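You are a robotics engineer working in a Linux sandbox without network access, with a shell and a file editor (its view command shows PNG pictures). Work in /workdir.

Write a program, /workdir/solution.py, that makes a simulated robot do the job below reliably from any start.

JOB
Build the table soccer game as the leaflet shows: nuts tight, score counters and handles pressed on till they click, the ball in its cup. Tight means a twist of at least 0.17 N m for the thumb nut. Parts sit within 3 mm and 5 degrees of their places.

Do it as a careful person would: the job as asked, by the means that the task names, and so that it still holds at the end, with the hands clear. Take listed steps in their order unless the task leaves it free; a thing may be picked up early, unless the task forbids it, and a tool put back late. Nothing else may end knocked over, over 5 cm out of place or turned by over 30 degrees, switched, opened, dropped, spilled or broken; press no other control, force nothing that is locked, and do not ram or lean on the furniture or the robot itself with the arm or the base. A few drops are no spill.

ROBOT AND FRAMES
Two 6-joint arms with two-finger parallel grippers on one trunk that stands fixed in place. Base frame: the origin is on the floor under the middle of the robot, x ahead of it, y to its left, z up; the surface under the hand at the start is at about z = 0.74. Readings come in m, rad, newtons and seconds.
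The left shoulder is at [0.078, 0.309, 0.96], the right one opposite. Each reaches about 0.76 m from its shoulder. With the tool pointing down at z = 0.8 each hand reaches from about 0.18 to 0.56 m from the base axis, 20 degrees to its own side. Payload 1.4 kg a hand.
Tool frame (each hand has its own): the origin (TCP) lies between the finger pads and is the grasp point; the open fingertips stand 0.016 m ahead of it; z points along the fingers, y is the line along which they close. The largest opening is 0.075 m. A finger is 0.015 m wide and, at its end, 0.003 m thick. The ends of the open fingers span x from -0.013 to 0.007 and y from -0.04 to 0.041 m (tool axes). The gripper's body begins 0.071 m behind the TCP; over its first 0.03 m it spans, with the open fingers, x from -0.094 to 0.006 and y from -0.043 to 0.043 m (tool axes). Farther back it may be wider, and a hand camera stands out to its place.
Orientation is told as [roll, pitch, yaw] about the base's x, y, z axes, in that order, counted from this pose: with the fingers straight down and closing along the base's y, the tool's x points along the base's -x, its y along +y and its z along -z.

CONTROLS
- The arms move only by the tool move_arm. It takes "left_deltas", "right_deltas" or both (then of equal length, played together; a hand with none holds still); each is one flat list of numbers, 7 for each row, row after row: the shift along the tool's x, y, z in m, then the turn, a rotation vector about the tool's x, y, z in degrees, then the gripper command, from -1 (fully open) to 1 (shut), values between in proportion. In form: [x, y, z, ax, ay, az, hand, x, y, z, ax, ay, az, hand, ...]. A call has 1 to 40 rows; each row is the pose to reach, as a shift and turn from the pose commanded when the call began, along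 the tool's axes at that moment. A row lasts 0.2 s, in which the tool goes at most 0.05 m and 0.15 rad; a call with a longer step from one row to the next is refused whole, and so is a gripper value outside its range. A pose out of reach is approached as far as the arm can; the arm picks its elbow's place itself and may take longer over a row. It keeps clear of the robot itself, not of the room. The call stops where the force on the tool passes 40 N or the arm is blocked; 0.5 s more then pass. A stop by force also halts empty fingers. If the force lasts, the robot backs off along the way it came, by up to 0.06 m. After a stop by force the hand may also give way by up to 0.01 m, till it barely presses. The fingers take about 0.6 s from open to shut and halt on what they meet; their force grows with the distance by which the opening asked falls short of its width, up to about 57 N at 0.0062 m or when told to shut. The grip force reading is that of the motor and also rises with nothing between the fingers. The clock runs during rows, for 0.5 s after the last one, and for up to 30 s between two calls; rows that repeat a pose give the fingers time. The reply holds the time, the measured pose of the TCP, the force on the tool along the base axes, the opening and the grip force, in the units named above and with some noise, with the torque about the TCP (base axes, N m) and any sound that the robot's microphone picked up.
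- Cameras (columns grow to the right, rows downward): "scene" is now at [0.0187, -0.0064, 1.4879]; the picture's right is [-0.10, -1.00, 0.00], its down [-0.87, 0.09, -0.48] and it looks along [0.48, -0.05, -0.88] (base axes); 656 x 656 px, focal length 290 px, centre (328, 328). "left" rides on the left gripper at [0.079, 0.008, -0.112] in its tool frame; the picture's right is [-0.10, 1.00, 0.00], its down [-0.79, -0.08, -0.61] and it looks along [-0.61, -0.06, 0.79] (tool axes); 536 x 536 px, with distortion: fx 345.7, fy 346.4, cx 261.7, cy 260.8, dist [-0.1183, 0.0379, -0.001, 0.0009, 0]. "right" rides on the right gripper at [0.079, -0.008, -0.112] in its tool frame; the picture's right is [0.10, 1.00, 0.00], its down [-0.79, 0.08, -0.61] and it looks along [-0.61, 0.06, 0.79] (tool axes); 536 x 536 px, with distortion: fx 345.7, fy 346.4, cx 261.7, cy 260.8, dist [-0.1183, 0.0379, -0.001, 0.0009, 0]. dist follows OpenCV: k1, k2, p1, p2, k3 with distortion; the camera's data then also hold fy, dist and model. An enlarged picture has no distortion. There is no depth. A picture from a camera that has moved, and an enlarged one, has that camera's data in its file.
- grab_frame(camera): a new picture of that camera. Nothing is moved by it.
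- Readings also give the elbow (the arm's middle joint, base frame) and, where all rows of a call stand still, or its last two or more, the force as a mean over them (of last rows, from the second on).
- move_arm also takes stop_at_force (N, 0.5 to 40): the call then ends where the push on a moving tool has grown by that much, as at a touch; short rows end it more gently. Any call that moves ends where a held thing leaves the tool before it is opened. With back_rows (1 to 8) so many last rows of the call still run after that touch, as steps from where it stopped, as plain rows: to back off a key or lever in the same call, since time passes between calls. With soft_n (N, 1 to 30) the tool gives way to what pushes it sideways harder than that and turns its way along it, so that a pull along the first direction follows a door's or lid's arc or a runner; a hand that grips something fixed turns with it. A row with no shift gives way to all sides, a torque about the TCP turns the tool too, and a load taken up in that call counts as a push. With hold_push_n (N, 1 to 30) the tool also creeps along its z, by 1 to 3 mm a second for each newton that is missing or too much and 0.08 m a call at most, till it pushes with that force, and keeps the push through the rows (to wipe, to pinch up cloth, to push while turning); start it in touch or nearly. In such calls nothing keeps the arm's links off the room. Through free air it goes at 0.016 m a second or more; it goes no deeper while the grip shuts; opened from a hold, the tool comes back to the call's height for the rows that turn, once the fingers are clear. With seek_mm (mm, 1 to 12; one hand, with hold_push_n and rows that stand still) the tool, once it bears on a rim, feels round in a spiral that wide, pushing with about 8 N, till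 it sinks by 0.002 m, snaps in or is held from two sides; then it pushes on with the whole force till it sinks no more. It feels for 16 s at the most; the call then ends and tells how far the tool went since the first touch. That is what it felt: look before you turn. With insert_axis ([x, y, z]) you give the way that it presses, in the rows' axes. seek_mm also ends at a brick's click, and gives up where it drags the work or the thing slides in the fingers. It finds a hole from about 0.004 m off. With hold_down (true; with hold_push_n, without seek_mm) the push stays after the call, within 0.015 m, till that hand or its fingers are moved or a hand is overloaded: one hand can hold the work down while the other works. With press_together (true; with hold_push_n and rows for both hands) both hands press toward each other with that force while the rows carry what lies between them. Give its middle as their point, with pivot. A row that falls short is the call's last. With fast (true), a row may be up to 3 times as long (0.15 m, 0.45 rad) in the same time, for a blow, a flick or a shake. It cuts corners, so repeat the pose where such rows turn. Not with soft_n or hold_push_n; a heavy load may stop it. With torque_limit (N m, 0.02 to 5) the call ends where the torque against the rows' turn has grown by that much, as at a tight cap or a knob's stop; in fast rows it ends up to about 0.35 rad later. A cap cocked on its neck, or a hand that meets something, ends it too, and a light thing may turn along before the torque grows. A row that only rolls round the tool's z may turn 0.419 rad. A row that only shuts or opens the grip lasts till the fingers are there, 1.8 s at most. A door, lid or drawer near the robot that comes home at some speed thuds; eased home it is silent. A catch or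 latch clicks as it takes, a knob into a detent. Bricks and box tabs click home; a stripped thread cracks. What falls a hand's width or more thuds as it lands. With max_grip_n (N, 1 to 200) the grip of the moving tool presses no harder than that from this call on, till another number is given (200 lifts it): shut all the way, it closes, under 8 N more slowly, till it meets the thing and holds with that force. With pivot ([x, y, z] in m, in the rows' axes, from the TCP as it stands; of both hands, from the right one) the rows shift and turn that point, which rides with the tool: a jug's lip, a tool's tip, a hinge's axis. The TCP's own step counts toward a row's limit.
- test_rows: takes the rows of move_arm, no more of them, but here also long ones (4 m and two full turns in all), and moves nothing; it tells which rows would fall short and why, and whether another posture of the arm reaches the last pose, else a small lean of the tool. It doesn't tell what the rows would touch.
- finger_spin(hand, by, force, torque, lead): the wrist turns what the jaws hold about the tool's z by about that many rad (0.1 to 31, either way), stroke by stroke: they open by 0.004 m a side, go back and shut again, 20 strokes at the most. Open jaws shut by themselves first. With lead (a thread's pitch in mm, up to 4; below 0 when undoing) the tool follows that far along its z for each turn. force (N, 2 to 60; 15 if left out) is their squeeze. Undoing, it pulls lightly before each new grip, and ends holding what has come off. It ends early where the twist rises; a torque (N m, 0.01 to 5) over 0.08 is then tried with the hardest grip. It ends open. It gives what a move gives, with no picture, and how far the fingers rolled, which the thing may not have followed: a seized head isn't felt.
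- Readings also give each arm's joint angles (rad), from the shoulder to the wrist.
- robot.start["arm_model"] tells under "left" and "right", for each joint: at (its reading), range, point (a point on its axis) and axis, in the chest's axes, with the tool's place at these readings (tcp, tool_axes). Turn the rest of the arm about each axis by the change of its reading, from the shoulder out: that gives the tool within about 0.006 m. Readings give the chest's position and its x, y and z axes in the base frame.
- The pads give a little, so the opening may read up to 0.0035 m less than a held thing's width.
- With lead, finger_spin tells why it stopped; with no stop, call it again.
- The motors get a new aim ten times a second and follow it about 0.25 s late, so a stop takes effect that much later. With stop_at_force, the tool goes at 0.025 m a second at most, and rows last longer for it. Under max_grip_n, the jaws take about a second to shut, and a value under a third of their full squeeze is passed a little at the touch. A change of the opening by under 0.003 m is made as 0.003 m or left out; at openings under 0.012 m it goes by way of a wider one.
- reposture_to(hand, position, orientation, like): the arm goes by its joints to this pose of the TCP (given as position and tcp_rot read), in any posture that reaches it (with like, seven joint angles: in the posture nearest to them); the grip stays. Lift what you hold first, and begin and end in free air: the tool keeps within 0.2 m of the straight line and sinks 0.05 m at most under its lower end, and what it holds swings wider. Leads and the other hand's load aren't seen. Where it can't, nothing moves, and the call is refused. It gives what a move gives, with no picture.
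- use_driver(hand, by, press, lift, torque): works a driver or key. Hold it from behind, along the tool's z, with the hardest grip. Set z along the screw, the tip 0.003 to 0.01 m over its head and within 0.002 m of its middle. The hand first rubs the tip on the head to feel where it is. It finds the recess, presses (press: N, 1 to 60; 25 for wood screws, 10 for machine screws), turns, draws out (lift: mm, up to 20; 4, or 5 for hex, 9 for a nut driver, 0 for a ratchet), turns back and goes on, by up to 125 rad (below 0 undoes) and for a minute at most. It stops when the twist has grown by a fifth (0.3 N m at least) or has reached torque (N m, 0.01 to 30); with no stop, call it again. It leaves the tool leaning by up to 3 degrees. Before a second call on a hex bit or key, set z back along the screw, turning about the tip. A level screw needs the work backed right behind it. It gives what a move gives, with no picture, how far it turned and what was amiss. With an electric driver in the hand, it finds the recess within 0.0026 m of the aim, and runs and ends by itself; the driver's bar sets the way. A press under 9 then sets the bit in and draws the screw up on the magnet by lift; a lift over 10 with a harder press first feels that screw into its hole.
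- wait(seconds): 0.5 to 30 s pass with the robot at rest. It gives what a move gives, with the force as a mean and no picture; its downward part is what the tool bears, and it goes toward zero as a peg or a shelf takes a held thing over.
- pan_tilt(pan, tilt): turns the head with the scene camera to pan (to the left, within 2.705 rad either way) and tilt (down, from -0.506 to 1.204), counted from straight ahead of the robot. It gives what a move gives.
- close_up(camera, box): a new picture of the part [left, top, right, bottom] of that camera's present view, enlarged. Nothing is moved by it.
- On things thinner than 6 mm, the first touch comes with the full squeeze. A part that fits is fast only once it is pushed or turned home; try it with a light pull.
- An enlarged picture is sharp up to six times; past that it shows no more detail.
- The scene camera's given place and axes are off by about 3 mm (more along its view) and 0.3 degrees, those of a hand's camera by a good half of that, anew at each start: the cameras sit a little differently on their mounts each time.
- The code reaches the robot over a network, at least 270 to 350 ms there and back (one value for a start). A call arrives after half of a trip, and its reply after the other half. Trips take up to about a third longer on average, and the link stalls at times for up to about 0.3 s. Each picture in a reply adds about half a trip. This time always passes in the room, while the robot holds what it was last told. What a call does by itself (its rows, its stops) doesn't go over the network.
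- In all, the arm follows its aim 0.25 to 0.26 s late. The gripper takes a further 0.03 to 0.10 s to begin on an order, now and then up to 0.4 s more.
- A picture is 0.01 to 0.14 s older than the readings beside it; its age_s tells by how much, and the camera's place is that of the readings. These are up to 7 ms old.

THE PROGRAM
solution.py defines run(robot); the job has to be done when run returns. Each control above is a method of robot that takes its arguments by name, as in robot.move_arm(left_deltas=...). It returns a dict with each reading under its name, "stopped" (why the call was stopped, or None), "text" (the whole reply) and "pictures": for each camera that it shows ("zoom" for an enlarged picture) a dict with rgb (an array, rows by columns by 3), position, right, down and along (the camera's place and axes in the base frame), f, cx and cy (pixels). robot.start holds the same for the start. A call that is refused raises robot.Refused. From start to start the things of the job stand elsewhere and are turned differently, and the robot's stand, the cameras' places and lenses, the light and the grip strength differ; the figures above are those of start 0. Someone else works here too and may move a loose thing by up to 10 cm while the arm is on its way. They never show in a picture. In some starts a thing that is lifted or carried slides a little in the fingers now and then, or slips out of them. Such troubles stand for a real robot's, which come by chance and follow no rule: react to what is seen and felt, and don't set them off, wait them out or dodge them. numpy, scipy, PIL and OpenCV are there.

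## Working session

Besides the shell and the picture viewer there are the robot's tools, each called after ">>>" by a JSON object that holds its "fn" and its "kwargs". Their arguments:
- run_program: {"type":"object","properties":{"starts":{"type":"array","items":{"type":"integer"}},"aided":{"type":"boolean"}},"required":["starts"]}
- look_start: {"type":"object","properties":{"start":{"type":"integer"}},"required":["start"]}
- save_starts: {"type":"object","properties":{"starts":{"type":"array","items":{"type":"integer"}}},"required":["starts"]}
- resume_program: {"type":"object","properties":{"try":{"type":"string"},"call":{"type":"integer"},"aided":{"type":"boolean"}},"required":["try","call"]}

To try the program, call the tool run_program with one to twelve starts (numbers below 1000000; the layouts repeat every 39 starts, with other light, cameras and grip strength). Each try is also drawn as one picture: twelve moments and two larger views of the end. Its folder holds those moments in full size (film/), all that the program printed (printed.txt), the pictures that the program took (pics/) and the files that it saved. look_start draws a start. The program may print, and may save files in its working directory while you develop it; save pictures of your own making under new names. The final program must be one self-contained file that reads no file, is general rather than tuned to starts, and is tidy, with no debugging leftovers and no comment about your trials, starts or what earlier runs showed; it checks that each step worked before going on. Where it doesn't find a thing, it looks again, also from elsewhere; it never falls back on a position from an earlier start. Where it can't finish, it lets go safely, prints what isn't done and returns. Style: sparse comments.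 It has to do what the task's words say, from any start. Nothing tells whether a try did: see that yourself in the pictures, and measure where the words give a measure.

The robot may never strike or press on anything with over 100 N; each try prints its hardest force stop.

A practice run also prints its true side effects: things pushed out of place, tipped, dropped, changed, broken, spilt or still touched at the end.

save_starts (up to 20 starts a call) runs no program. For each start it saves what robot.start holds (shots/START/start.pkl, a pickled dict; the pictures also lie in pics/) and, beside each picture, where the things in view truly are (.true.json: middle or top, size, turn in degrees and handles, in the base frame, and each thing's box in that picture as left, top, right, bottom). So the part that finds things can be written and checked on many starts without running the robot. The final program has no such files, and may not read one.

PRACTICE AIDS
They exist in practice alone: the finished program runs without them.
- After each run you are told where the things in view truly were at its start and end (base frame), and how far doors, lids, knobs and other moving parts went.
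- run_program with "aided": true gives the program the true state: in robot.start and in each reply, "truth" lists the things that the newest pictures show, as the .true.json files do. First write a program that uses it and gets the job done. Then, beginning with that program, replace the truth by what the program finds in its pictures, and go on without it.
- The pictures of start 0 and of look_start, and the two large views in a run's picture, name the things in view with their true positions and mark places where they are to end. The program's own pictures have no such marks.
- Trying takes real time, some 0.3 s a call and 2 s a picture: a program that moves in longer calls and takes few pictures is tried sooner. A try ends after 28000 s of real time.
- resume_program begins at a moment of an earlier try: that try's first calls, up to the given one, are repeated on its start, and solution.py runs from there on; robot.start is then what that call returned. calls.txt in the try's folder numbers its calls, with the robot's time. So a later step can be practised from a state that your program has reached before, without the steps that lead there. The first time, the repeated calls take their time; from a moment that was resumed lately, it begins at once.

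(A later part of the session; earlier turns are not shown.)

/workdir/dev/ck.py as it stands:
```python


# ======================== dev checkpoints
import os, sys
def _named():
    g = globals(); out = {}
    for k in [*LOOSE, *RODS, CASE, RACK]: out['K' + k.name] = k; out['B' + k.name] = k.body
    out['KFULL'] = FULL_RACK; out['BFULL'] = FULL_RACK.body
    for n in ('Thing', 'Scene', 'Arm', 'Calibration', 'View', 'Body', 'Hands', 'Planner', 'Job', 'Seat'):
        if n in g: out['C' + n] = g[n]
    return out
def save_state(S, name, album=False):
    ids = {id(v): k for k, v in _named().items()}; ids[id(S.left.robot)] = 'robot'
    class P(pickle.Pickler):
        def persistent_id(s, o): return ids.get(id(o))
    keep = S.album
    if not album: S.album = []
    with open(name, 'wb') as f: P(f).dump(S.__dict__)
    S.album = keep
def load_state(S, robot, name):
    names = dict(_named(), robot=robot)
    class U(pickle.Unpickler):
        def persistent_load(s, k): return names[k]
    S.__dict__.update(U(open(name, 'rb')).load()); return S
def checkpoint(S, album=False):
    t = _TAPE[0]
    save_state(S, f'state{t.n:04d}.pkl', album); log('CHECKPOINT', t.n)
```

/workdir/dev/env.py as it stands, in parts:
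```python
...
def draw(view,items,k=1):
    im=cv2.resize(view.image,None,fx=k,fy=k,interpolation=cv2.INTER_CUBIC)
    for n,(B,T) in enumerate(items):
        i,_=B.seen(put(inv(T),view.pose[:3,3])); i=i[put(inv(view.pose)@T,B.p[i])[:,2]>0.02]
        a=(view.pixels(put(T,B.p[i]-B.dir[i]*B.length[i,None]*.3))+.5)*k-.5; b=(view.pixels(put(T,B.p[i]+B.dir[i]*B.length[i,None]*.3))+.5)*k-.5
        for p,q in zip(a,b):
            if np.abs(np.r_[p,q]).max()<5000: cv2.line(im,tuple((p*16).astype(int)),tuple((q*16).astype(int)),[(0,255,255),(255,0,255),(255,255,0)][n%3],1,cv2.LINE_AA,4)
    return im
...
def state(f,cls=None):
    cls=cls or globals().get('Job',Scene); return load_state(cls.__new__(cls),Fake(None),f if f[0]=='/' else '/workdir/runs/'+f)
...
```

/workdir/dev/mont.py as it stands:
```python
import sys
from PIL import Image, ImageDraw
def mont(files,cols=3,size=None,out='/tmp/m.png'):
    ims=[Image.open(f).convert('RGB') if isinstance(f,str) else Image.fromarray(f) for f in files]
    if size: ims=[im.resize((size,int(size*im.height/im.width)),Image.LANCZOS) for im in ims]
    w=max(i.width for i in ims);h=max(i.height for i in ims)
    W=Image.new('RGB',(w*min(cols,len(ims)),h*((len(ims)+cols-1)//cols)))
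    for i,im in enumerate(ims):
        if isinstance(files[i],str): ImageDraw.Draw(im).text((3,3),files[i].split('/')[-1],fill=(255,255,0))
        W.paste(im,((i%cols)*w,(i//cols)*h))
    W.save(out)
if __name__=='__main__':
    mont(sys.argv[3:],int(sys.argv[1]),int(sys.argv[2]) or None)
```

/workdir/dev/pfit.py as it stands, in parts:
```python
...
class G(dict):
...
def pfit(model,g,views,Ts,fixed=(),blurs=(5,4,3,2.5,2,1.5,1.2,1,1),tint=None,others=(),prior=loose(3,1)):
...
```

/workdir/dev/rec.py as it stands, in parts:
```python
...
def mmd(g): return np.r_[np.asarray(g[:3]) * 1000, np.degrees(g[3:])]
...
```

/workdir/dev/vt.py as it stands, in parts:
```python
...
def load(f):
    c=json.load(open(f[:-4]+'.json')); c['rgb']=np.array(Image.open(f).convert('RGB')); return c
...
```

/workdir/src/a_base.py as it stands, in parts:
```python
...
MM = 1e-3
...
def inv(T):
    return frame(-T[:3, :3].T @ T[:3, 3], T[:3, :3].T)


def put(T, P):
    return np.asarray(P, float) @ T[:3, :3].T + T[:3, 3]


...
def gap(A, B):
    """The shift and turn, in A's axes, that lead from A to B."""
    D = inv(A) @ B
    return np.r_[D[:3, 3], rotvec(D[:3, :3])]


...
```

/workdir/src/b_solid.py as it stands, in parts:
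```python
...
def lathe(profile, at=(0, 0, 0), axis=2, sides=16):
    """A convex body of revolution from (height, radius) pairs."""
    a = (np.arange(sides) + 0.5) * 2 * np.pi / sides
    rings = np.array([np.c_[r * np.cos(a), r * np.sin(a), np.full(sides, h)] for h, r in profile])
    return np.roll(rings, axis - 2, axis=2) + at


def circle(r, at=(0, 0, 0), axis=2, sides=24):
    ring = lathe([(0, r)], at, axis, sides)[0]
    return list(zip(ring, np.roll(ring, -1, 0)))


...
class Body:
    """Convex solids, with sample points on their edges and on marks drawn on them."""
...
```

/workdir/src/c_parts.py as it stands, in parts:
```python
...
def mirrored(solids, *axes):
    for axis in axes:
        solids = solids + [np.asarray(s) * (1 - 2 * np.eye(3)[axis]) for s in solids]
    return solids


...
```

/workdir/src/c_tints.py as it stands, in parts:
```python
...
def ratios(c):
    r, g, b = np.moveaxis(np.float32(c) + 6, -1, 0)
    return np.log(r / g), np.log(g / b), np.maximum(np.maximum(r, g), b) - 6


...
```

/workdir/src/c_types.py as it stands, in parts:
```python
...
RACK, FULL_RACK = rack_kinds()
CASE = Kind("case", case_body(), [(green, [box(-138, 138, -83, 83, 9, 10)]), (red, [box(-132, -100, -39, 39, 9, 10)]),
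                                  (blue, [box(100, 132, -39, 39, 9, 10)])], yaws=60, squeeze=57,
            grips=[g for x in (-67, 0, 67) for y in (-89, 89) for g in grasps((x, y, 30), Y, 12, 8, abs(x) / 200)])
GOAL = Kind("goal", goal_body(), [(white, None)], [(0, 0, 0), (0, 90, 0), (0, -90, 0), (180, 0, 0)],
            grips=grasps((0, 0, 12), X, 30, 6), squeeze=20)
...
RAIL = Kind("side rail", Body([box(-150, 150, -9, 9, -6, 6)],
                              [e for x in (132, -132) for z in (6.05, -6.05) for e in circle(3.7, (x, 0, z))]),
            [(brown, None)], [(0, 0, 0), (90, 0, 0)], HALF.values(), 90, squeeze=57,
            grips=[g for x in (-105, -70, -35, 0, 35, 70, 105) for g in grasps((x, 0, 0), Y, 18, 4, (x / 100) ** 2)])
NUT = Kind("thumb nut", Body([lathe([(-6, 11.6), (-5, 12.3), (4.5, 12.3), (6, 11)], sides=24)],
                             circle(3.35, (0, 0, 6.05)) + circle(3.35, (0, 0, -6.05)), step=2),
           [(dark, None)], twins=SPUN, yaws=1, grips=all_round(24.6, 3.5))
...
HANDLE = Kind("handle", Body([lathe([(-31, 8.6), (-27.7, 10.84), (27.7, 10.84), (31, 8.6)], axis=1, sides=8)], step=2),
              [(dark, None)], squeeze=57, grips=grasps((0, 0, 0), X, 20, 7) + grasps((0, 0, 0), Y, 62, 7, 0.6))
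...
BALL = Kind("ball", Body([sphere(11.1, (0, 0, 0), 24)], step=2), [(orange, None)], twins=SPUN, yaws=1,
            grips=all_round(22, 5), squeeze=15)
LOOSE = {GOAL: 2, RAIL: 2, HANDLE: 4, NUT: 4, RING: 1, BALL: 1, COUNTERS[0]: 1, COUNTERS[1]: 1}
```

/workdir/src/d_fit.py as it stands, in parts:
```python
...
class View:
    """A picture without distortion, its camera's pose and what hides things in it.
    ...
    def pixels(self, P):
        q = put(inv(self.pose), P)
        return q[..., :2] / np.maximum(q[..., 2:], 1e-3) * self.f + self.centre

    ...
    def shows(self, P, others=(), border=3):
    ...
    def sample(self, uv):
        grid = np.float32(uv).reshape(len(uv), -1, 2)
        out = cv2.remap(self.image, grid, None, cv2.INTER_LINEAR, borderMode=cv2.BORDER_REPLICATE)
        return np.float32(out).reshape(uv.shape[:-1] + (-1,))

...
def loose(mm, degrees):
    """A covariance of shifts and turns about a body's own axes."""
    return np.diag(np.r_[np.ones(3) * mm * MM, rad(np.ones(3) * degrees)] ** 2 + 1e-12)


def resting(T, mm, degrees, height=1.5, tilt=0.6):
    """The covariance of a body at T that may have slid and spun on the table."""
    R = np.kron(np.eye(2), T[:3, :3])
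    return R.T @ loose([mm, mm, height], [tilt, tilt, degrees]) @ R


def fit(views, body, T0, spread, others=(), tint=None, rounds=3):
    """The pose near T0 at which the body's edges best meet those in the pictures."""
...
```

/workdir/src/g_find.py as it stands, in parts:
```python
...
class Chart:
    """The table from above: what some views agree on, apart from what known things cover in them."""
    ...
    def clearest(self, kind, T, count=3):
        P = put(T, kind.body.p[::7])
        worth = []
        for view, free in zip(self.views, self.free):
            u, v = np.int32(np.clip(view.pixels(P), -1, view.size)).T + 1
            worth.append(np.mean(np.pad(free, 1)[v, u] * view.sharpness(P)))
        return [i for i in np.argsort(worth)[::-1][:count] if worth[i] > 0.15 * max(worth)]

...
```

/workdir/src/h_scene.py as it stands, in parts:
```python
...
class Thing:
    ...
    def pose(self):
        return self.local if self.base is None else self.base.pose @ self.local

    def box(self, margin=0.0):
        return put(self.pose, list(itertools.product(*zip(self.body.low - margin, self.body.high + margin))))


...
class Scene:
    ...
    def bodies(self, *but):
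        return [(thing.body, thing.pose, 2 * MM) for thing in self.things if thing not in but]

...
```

View /tmp/m.png

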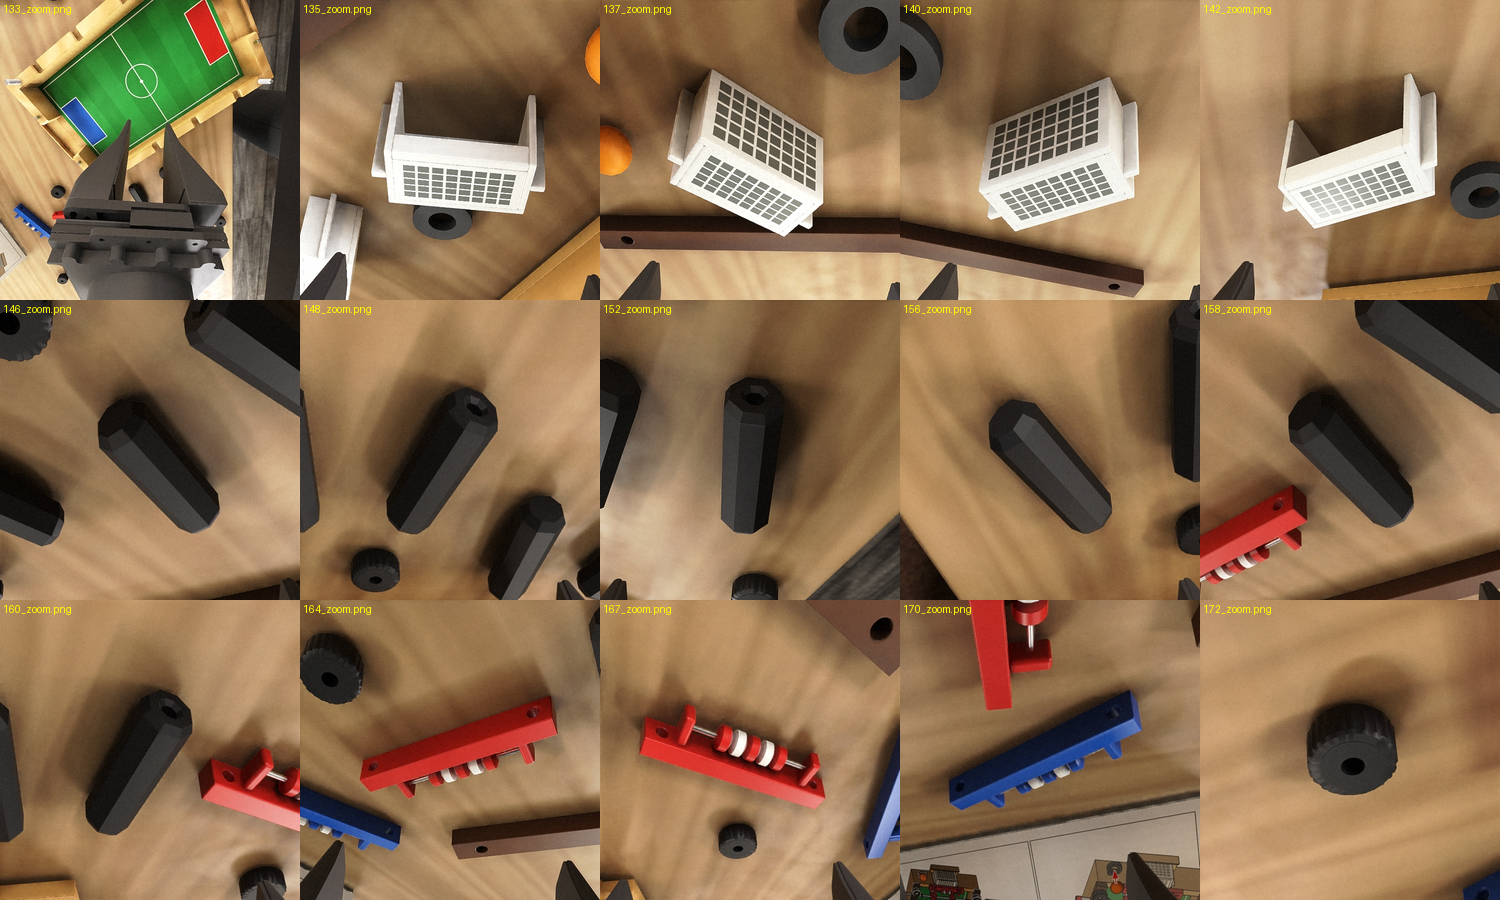

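```bash
cd /workdir && cat dev/pfit.py; cat > dev/t.py <<'EOF'
from env import *
def mk(image,pose,f,centre):
    v=View.__new__(View); v.image,v.pose,v.f,v.centre=image,pose,f,centre; v.size=np.array(image.shape[1::-1]); v.screens=[]; return v
rec=pickle.load(open('/workdir/runs/019_start8/rec.pkl','rb'))
K={k.name:k for k in LOOSE}; ims=[]
for i in (10,11,12,0,1,5):
    name,T,*a=rec[i]; v=mk(*a); k=K[name]
    f=fit([v],k.body,T,resting(T,3,3,3,2),(),k.tint); print(name,mmd(gap(T,f.pose)),f.score)
    ims.append(draw(v,[(k.body,f.pose)],1.5)[100:-100,60:-60])
mont(ims,3,520)
EOF
cd dev && OMP_NUM_THREADS=1 python3 t.py
```

```text
from env import *
def vload(d,t):
    p=pickle.load(open(f'/workdir/runs/{d}/v_{t}.pkl','rb')); return View(p,p['pose'],[(hand_at(round(p['width']*1000),False),p['tool'],.003)])
class G(dict):
    __getattr__=dict.__getitem__
def pfit(model,g,views,Ts,fixed=(),blurs=(5,4,3,2.5,2,1.5,1.2,1,1),tint=None,others=(),prior=loose(3,1)):
    g=G(g); keys=[k for k in g if k not in fixed]; n=len(keys); T0=list(Ts); Ts=list(Ts); W=np.linalg.inv(prior)
    for blur in blurs:
        B=model(g); dP=[]
        for k in keys:
            for e in (0.01,-0.01,0.003,-0.003):
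                g2=G(g); g2[k]+=e; B2=model(g2)
                if len(B2.p)==len(B.p): break
            dP.append((B2.p-B.p)/e if len(B2.p)==len(B.p) else 0*B.p)
        dP=np.array(dP); H=np.zeros((n+6*len(views),)*2); H[:n,:n]=np.eye(n)*0.3; b=np.zeros(len(H)); rms=[]
        for j,v in enumerate(views):
            sl=slice(n+6*j,n+6*j+6); H[sl,sl]+=W; b[sl]-=W@gap(T0[j],Ts[j])
            i,uv,nr,rim,J,w=edge_samples(v,B,Ts[j],others)
            pl,pw=edge_candidates(v,uv,nr,B.kind[i]==2,rim,int(3*blur+4),tint)
            like=pw*np.exp(-.5*(pl/blur)**2); like/=like.sum(1,keepdims=True)+.15; like*=w[:,None]
            A=np.zeros((len(i),len(H))); A[:,:n]=np.einsum('kid,id->ik',dP[:,i],J[:,:3]); A[:,sl]=J
            H+=A.T@(A*like.sum(1)[:,None]); b+=A.T@(like*pl).sum(1); rms.append(like.sum()/w.sum())
        x=np.linalg.solve(H,b)
        for k,d in zip(keys,x): g[k]+=d
        Ts=[nudge(T,x[n+6*j:n+6*j+6]) for j,T in enumerate(Ts)]
    print(np.round(rms,2)); print({k:round(float(v),2) for k,v in g.items()})
    for a,T in zip(T0,Ts): print(mmd(gap(a,T)))
    return g,Ts
red score counter [-4.5   6.04 -6.61 -3.03 -1.88  3.52] 0.6837818629139354
red score counter [-3.12  5.01  4.83 -0.24  2.61 -0.43] 0.6462611248902059
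blue score counter [-1.88  5.95 -7.91 -1.41  0.46  1.08] 0.8221311075892307
goal [-0.69  3.3  -4.04 -0.03 -0.96  0.79] 0.6640756443928775
goal [-1.79  3.85 -4.31 -0.38  0.32  1.2 ] 0.6062294318035949
handle [ 1.33  1.6  -1.76  0.47  0.82  0.51] 0.7490624314176224
```

View /tmp/m.png

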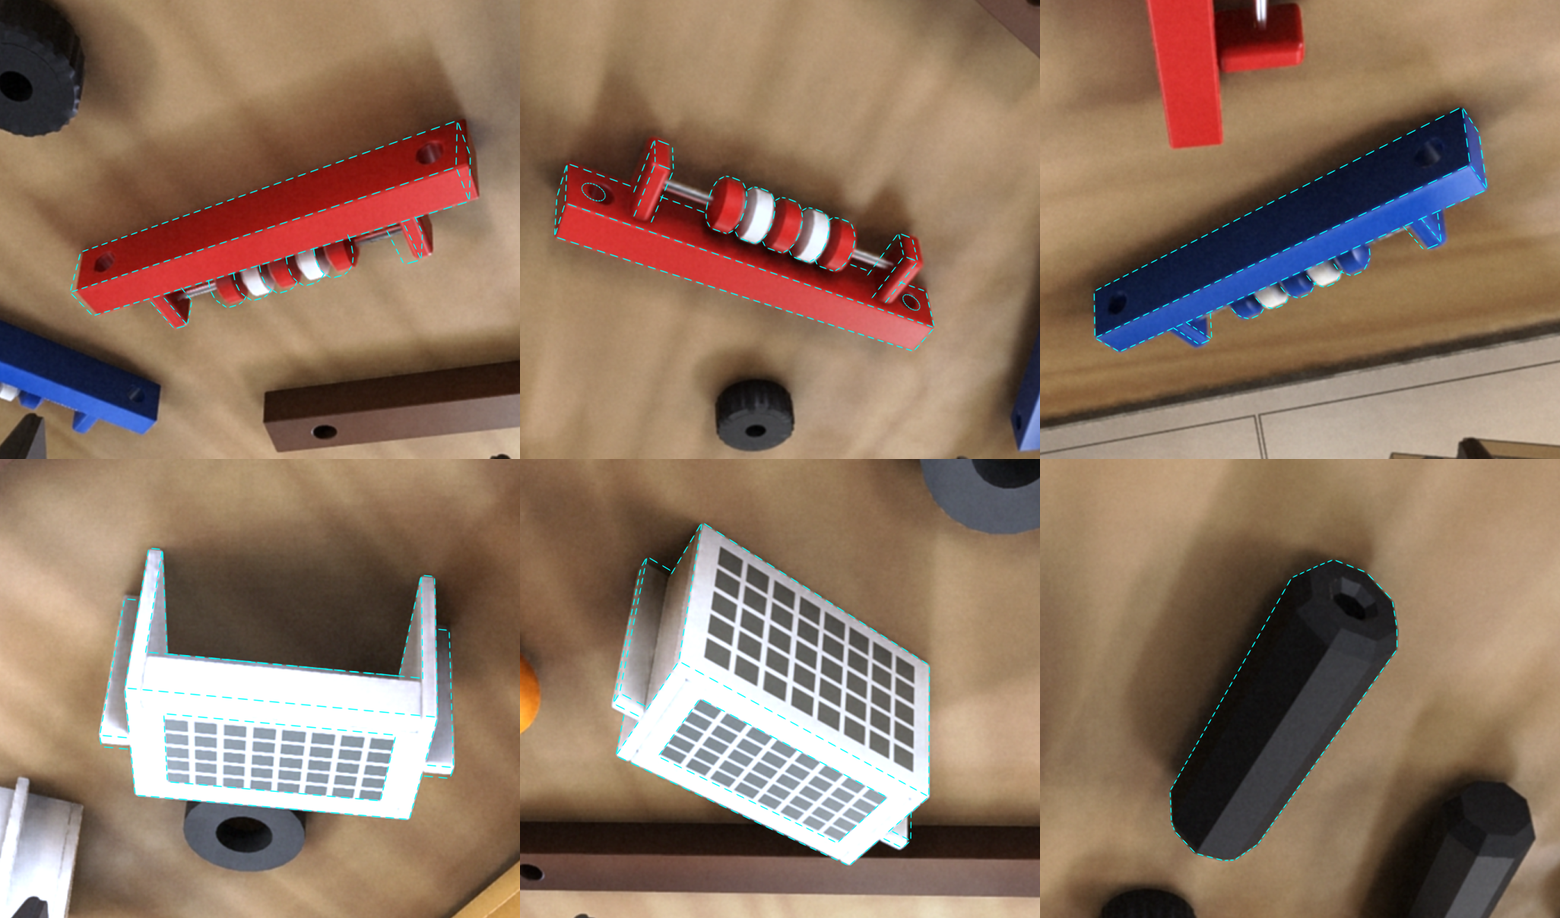

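```bash
cd /workdir && python3 - <<'EOF'
import json,glob
seen={}
for f in sorted(glob.glob('shots/*/pics/*.true.json')):
    d=json.load(open(f))
    for t in (d if isinstance(d,list) else d.get('things',d)):
        seen.setdefault(t['name'],[]).append({k:v for k,v in t.items() if k not in('box','name')})
for n,v in seen.items(): print(n,len(v),v[0],v[-1]['size'] if 'size' in v[-1] else '')
EOF
```

```text
soccer game case 81 {'centre': [0.509, -0.195, 0.781], 'size': [0.19, 0.351, 0.082], 'yaw': -90.0, 'tilt': 0, 'foot_top_z': [0.74, 0.821]} [0.19, 0.351, 0.082]
red defense rod 81 {'centre': [0.52, 0.379, 0.776], 'size': [0.054, 0.011, 0.272], 'yaw': -87.0, 'tilt': 90, 'foot_top_z': [0.749, 0.803]} [0.054, 0.011, 0.272]
blue attack rod 81 {'centre': [0.514, 0.289, 0.776], 'size': [0.054, 0.011, 0.272], 'yaw': -95.0, 'tilt': 90, 'foot_top_z': [0.749, 0.803]} [0.054, 0.011, 0.272]
red attack rod 81 {'centre': [0.524, 0.424, 0.776], 'size': [0.054, 0.011, 0.272], 'yaw': -95.0, 'tilt': 90, 'foot_top_z': [0.749, 0.803]} [0.054, 0.011, 0.272]
blue defense rod 81 {'centre': [0.517, 0.334, 0.776], 'size': [0.054, 0.011, 0.272], 'yaw': -87.0, 'tilt': 90, 'foot_top_z': [0.749, 0.803]} [0.054, 0.011, 0.272]
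goal 162 {'centre': [0.298, -0.094, 0.76], 'size': [0.072, 0.03, 0.04], 'yaw': 92.0, 'tilt': 0, 'foot_top_z': [0.74, 0.78]} [0.072, 0.03, 0.04]
side rail 162 {'centre': [0.505, -0.058, 0.746], 'size': [0.018, 0.3, 0.012], 'yaw': -95.0, 'tilt': 0, 'foot_top_z': [0.74, 0.752]} [0.018, 0.3, 0.012]
rod handle 258 {'centre': [0.347, 0.053, 0.75], 'size': [0.02, 0.02, 0.062], 'yaw': 179.0, 'tilt': 90, 'foot_top_z': [0.74, 0.76]} [0.02, 0.02, 0.062]
thumb nut 237 {'centre': [0.551, 0.213, 0.746], 'size': [0.025, 0.024, 0.012], 'yaw': 43.0, 'tilt': 0, 'foot_top_z': [0.74, 0.752]} [0.025, 0.024, 0.012]
small ball 72 {'centre': [0.279, -0.142, 0.751], 'size': [0.022, 0.022, 0.022], 'yaw': 128.0, 'tilt': 0, 'foot_top_z': [0.74, 0.762]} [0.022, 0.022, 0.022]
```

```bash
cd /workdir && cat > dev/t.py <<'EOF'
from env import *
for f in sorted(glob.glob('/workdir/runs/016*/state*'))+['/workdir/runs/017_start8/state0066.pkl']:
    S=state(f); ch=Chart(S.album,[]); out=[]
    for t in S.things:
        if t.kind in (RAIL,GOAL,CASE,RACK,NUT,HANDLE,BALL):
          for arm in S.arms:
            ch=Chart([v for v in S.album if v.arm is arm],[])
            vs=[ch.views[i] for i in ch.clearest(t.kind,t.pose,6)]
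            if len(vs)<4: continue
            fo=fit(vs,t.body,t.pose,resting(t.pose,2,1*(t.kind.yaws>1),3,.2),S.bodies(t),t.kind.tint)
            if fo.score>.4: out.append((arm.side[0],t.kind.name[:6],round((fo.pose[2,3]-t.pose[2,3])*1000,1)))
    print(f[-24:],[a.errors[14].round(4) for a in S.arms]); print(' '.join(f'{a}:{b}={c}' for a,b,c in sorted(out)))
EOF
cd dev && OMP_NUM_THREADS=1 python3 t.py
```

```text
016_start0/state0067.pkl [np.float64(-0.0043), np.float64(-0.006)]
l:case=0.7 l:handle=-2.0 l:handle=-0.6 l:rack=-1.9 l:side r=-0.1 l:thumb =-1.6 l:thumb =-1.5 l:thumb =-0.6 r:ball=-3.2 r:case=-0.6 r:handle=-2.6 r:handle=-2.5 r:side r=-5.6 r:side r=-5.3
016_start1/state0063.pkl [np.float64(-0.0001), np.float64(-0.0056)]
l:rack=0.3 l:side r=-2.3 l:thumb =-1.1 l:thumb =0.2 r:case=-0.6 r:goal=-5.2 r:goal=-4.8 r:handle=-2.4 r:handle=-2.3 r:side r=-4.7 r:thumb =-2.9 r:thumb =-2.7
016_start5/state0066.pkl [np.float64(-0.0032), np.float64(-0.0066)]
l:case=0.4 l:handle=0.6 l:handle=0.8 l:rack=0.4 l:side r=-8.5 l:thumb =1.4 l:thumb =1.9 r:ball=-6.2 r:case=0.2 r:goal=-5.4 r:goal=-3.9 r:handle=-3.1 r:handle=-2.1 r:side r=-4.3 r:thumb =-4.5 r:thumb =-2.0
016_start8/state0066.pkl [np.float64(-0.0001), np.float64(-0.0047)]
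l:case=0.2 l:goal=-3.7 l:handle=-3.6 l:handle=-3.2 l:rack=-0.7 l:side r=-4.2 l:thumb =-2.2 l:thumb =0.2 r:ball=-5.1 r:case=0.1 r:goal=-4.0 r:goal=-3.0 r:handle=-4.0 r:handle=-3.7 r:handle=-2.7 r:side r=-5.6 r:side r=-3.4 r:thumb =-3.1 r:thumb =-2.9
017_start8/state0066.pkl [np.float64(0.0), np.float64(-0.005)]
l:case=0.4 l:goal=-3.7 l:handle=-3.5 l:handle=-2.9 l:rack=-1.0 l:side r=-4.6 l:thumb =-1.9 l:thumb =-0.1 r:ball=-4.4 r:case=0.0 r:goal=-3.8 r:goal=-3.1 r:handle=-3.8 r:handle=-3.6 r:handle=-2.4 r:side r=-5.2 r:side r=-3.4 r:thumb =-2.9 r:thumb =-2.6
```

```bash
cd /workdir && cat > dev/t.py <<'EOF'
from env import *
ims=[]
for f in sorted(glob.glob('/workdir/runs/016*/state*')):
    S=state(f); c=S.case
    def sl(v):
        e=put(inv(c.pose),v.pose[:3,3]); return (np.hypot(max(abs(e[0])-.15,0),max(abs(e[1])-.095,0))/e[2])*(v.shows(put(c.pose,c.body.p[::9])).mean()>.6)
    v=max(S.album,key=sl); print(sl(v))
    fo=fit([v],c.body,c.pose,loose(2,.5)); im=draw(v,[(c.body,fo.pose)],3); raw=cv2.resize(v.image,None,fx=3,fy=3,interpolation=cv2.INTER_CUBIC)
    e=put(inv(c.pose),v.pose[:3,3]); uv=v.pixels(put(c.pose,[np.sign(e[0])*.14,np.sign(e[1])*.09,0.01]))*3
    x,y=np.clip(np.int32(uv),250,len(im)-250)
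    ims+=[im[y-250:y+250,x-250:x+250],raw[y-250:y+250,x-250:x+250]]
mont(ims,4,390)
EOF
cd dev && OMP_NUM_THREADS=1 python3 t.py
```

```text
0.964906047856965
0.8091858744090036
0.7649503677723481
0.9512956505126408
```

View /tmp/m.png

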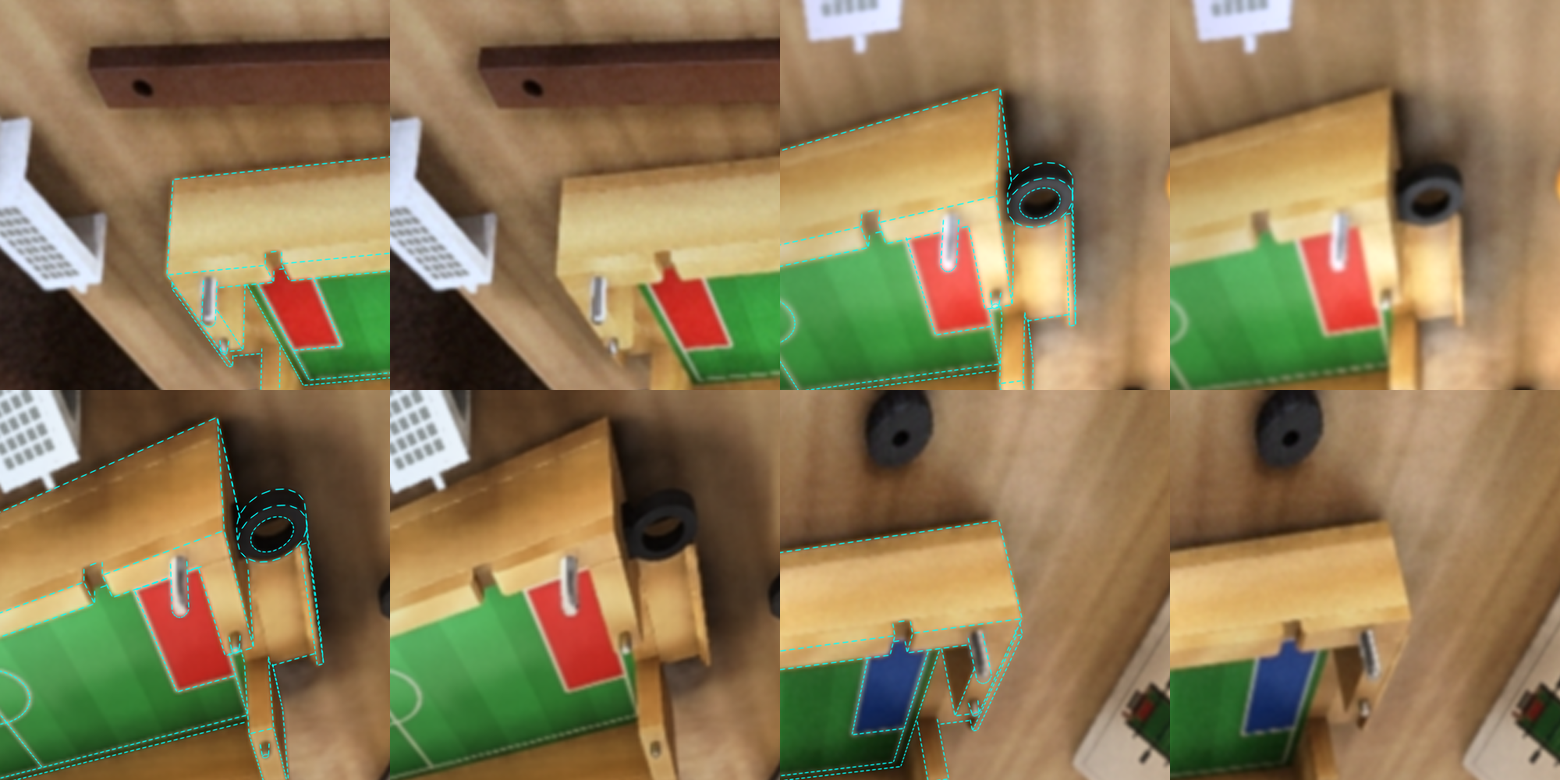

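```bash
cd /workdir && cat > dev/t.py <<'EOF'
from env import *
from pfit import pfit
def mk(image,pose,f,centre):
    v=View.__new__(View); v.image,v.pose,v.f,v.centre=image,pose,f,centre; v.size=np.array(image.shape[1::-1]); v.screens=[]; return v
rec=pickle.load(open('/workdir/runs/019_start8/rec.pkl','rb'))
K={k.name:k for k in LOOSE}; ims=[]
for i in range(10):
    name,T,*a=rec[i]; v=mk(*a); k=K[name]
    f=fit([v],k.body,T,resting(T,3,3,3,1),(),k.tint); e=put(inv(f.pose),v.pose[:3,3])
    if k is GOAL:
        P=np.array([(np.sign(e[0])*15,y,z) for y in range(-16,17,2) for z in range(-18,-3)])*MM
        c=v.sample(v.pixels(put(f.pose,P))); rg,gb,l=ratios(c); print(name,np.median(rg+gb),np.median(l))
    else:
        P=lathe([(np.sign(e[1])*31,r) for r in (1,1.7,2.4,3,5.5,6.2,7)],axis=1)*MM
        c=v.sample(v.pixels(put(f.pose,P))).mean(-1); print(name,np.percentile(c[:4],20),np.median(c[4:]),np.percentile(c[:4],20)/np.median(c[4:]))
def model(g):
    painted=[box(-g.w,g.w,-g.L,g.L,0,g.h)]+mirrored([box(-g.pw,g.pw,g.p0,g.p1,g.h,g.ph)],1)
    beads=[lathe([(y*g.bs-3,g.br-1.3),(y*g.bs-1.5,g.br),(y*g.bs+1.5,g.br),(y*g.bs+3,g.br-1.3)],(0,0,g.bz),1,10) for y in range(-2,3)]
    return Body(painted+beads,[e for y in (42,-42) for z in (g.h+.1,-.1) for e in circle(g.r,(0,y,z))],step=2)
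g=dict(w=6.5,L=48.5,h=9,pw=4,p0=29,p1=33,ph=23,bs=7,br=5.8,bz=17,r=2.6)
vs=[mk(*rec[i][2:]) for i in (10,11,12)]; Ts=[fit([v],model(__import__('pfit').G(g)),rec[i][1],resting(rec[i][1],3,3,3,2)).pose for v,i in zip(vs,(10,11,12))]
g,Ts=pfit(model,g,vs,Ts,blurs=(8,6,5,4,3,2.5,2,1.5,1.2,1,1),prior=loose(10,3))
for T,i in zip(Ts,(10,11,12)): print(mmd(gap(rec[i][1],T)))
mont([draw(v,[(model(g),T)],2)[250:-250,120:-120] for v,T in zip(vs,Ts)],2,760)
EOF
cd dev && OMP_NUM_THREADS=1 python3 t.py
```

```text
goal 0.438913 74.0
goal 0.044451796 100.0
goal 0.1541507 73.0
goal 0.6671717 67.0
handle 15.666667 16.666666 0.94000006
handle 9.266667 30.833332 0.30054057
handle 6.2000003 22.666666 0.27352944
handle 29.666666 31.0 0.9569892
handle 17.333334 18.0 0.962963
handle 6.3333335 25.5 0.24836601
[0.75 0.7  0.69]
{'w': 6.79, 'L': 49.77, 'h': 9.71, 'pw': 4.64, 'p0': 31.28, 'p1': 35.41, 'ph': 24.05, 'bs': 7.47, 'br': 5.86, 'bz': 17.5, 'r': 3.13}
[ 8.65 -2.29  6.77  2.18  0.91 -2.64]
[ 3.98 -1.66 -2.38  0.32 -3.38  0.48]
[ 4.73 -3.23  5.68  1.15 -0.53 -0.93]
[ 4.18  4.47  0.63 -0.74 -0.9   0.79]
[2.35 2.47 0.35 0.35 1.46 0.45]
[ 3.37  2.62 -1.76 -1.11  0.36  0.85]
```

View /tmp/m.png

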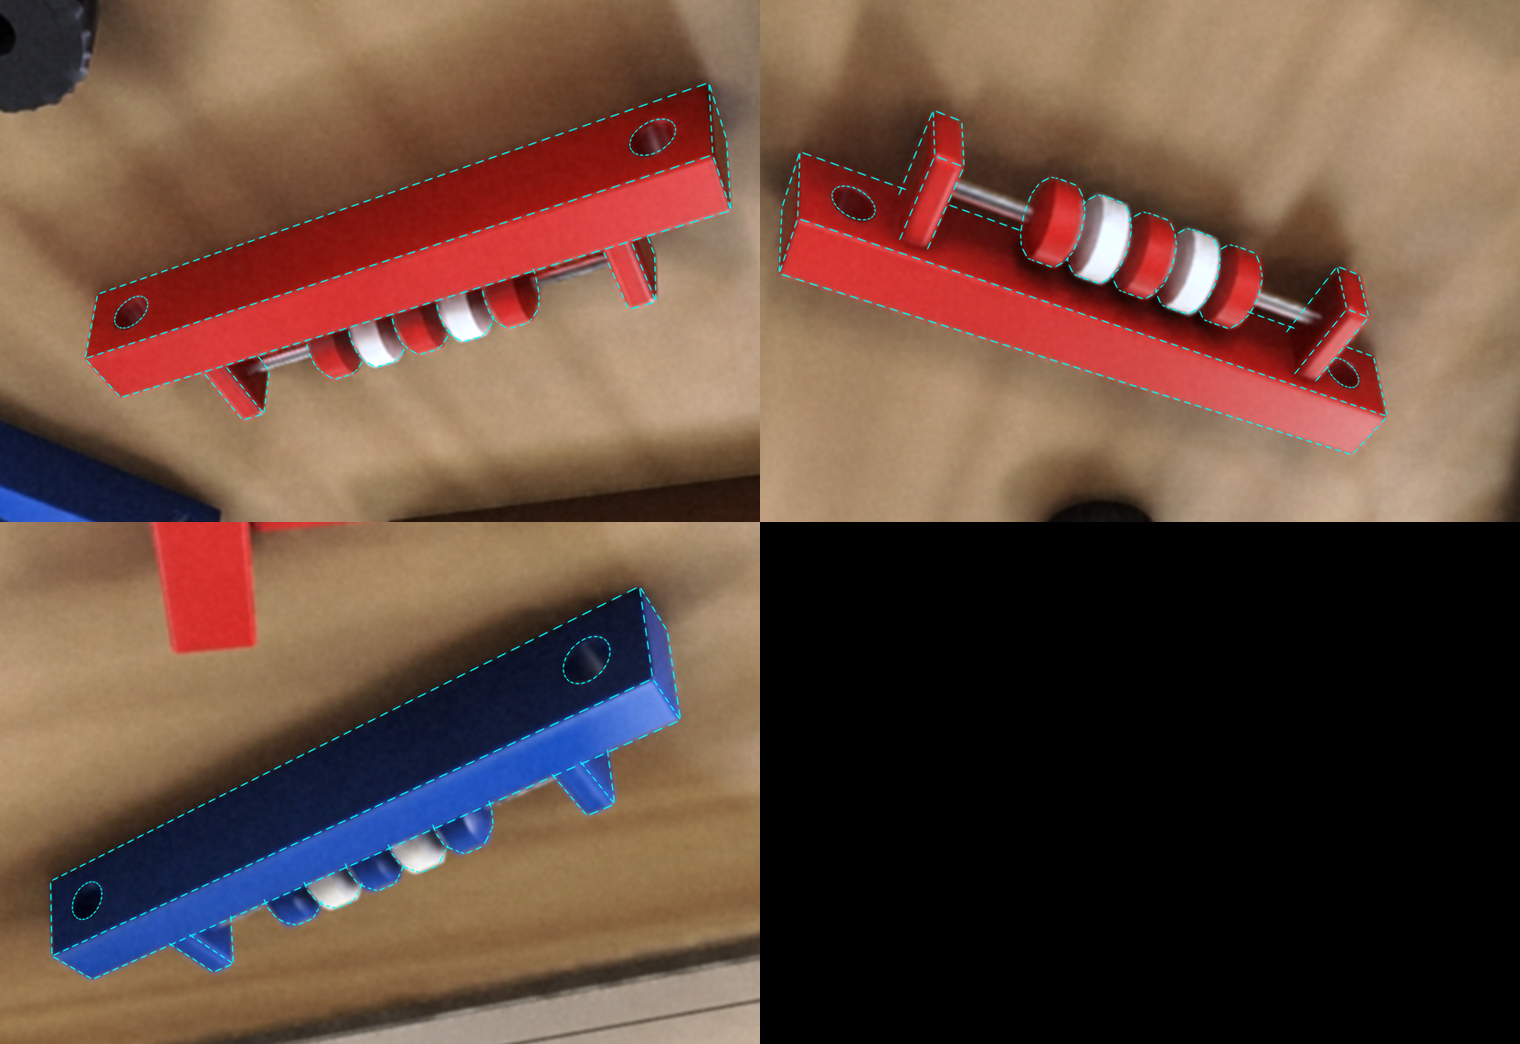

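```bash
cd /workdir && ls runs | tail -3
```

```text
018_start1
018_start8
019_start8
```

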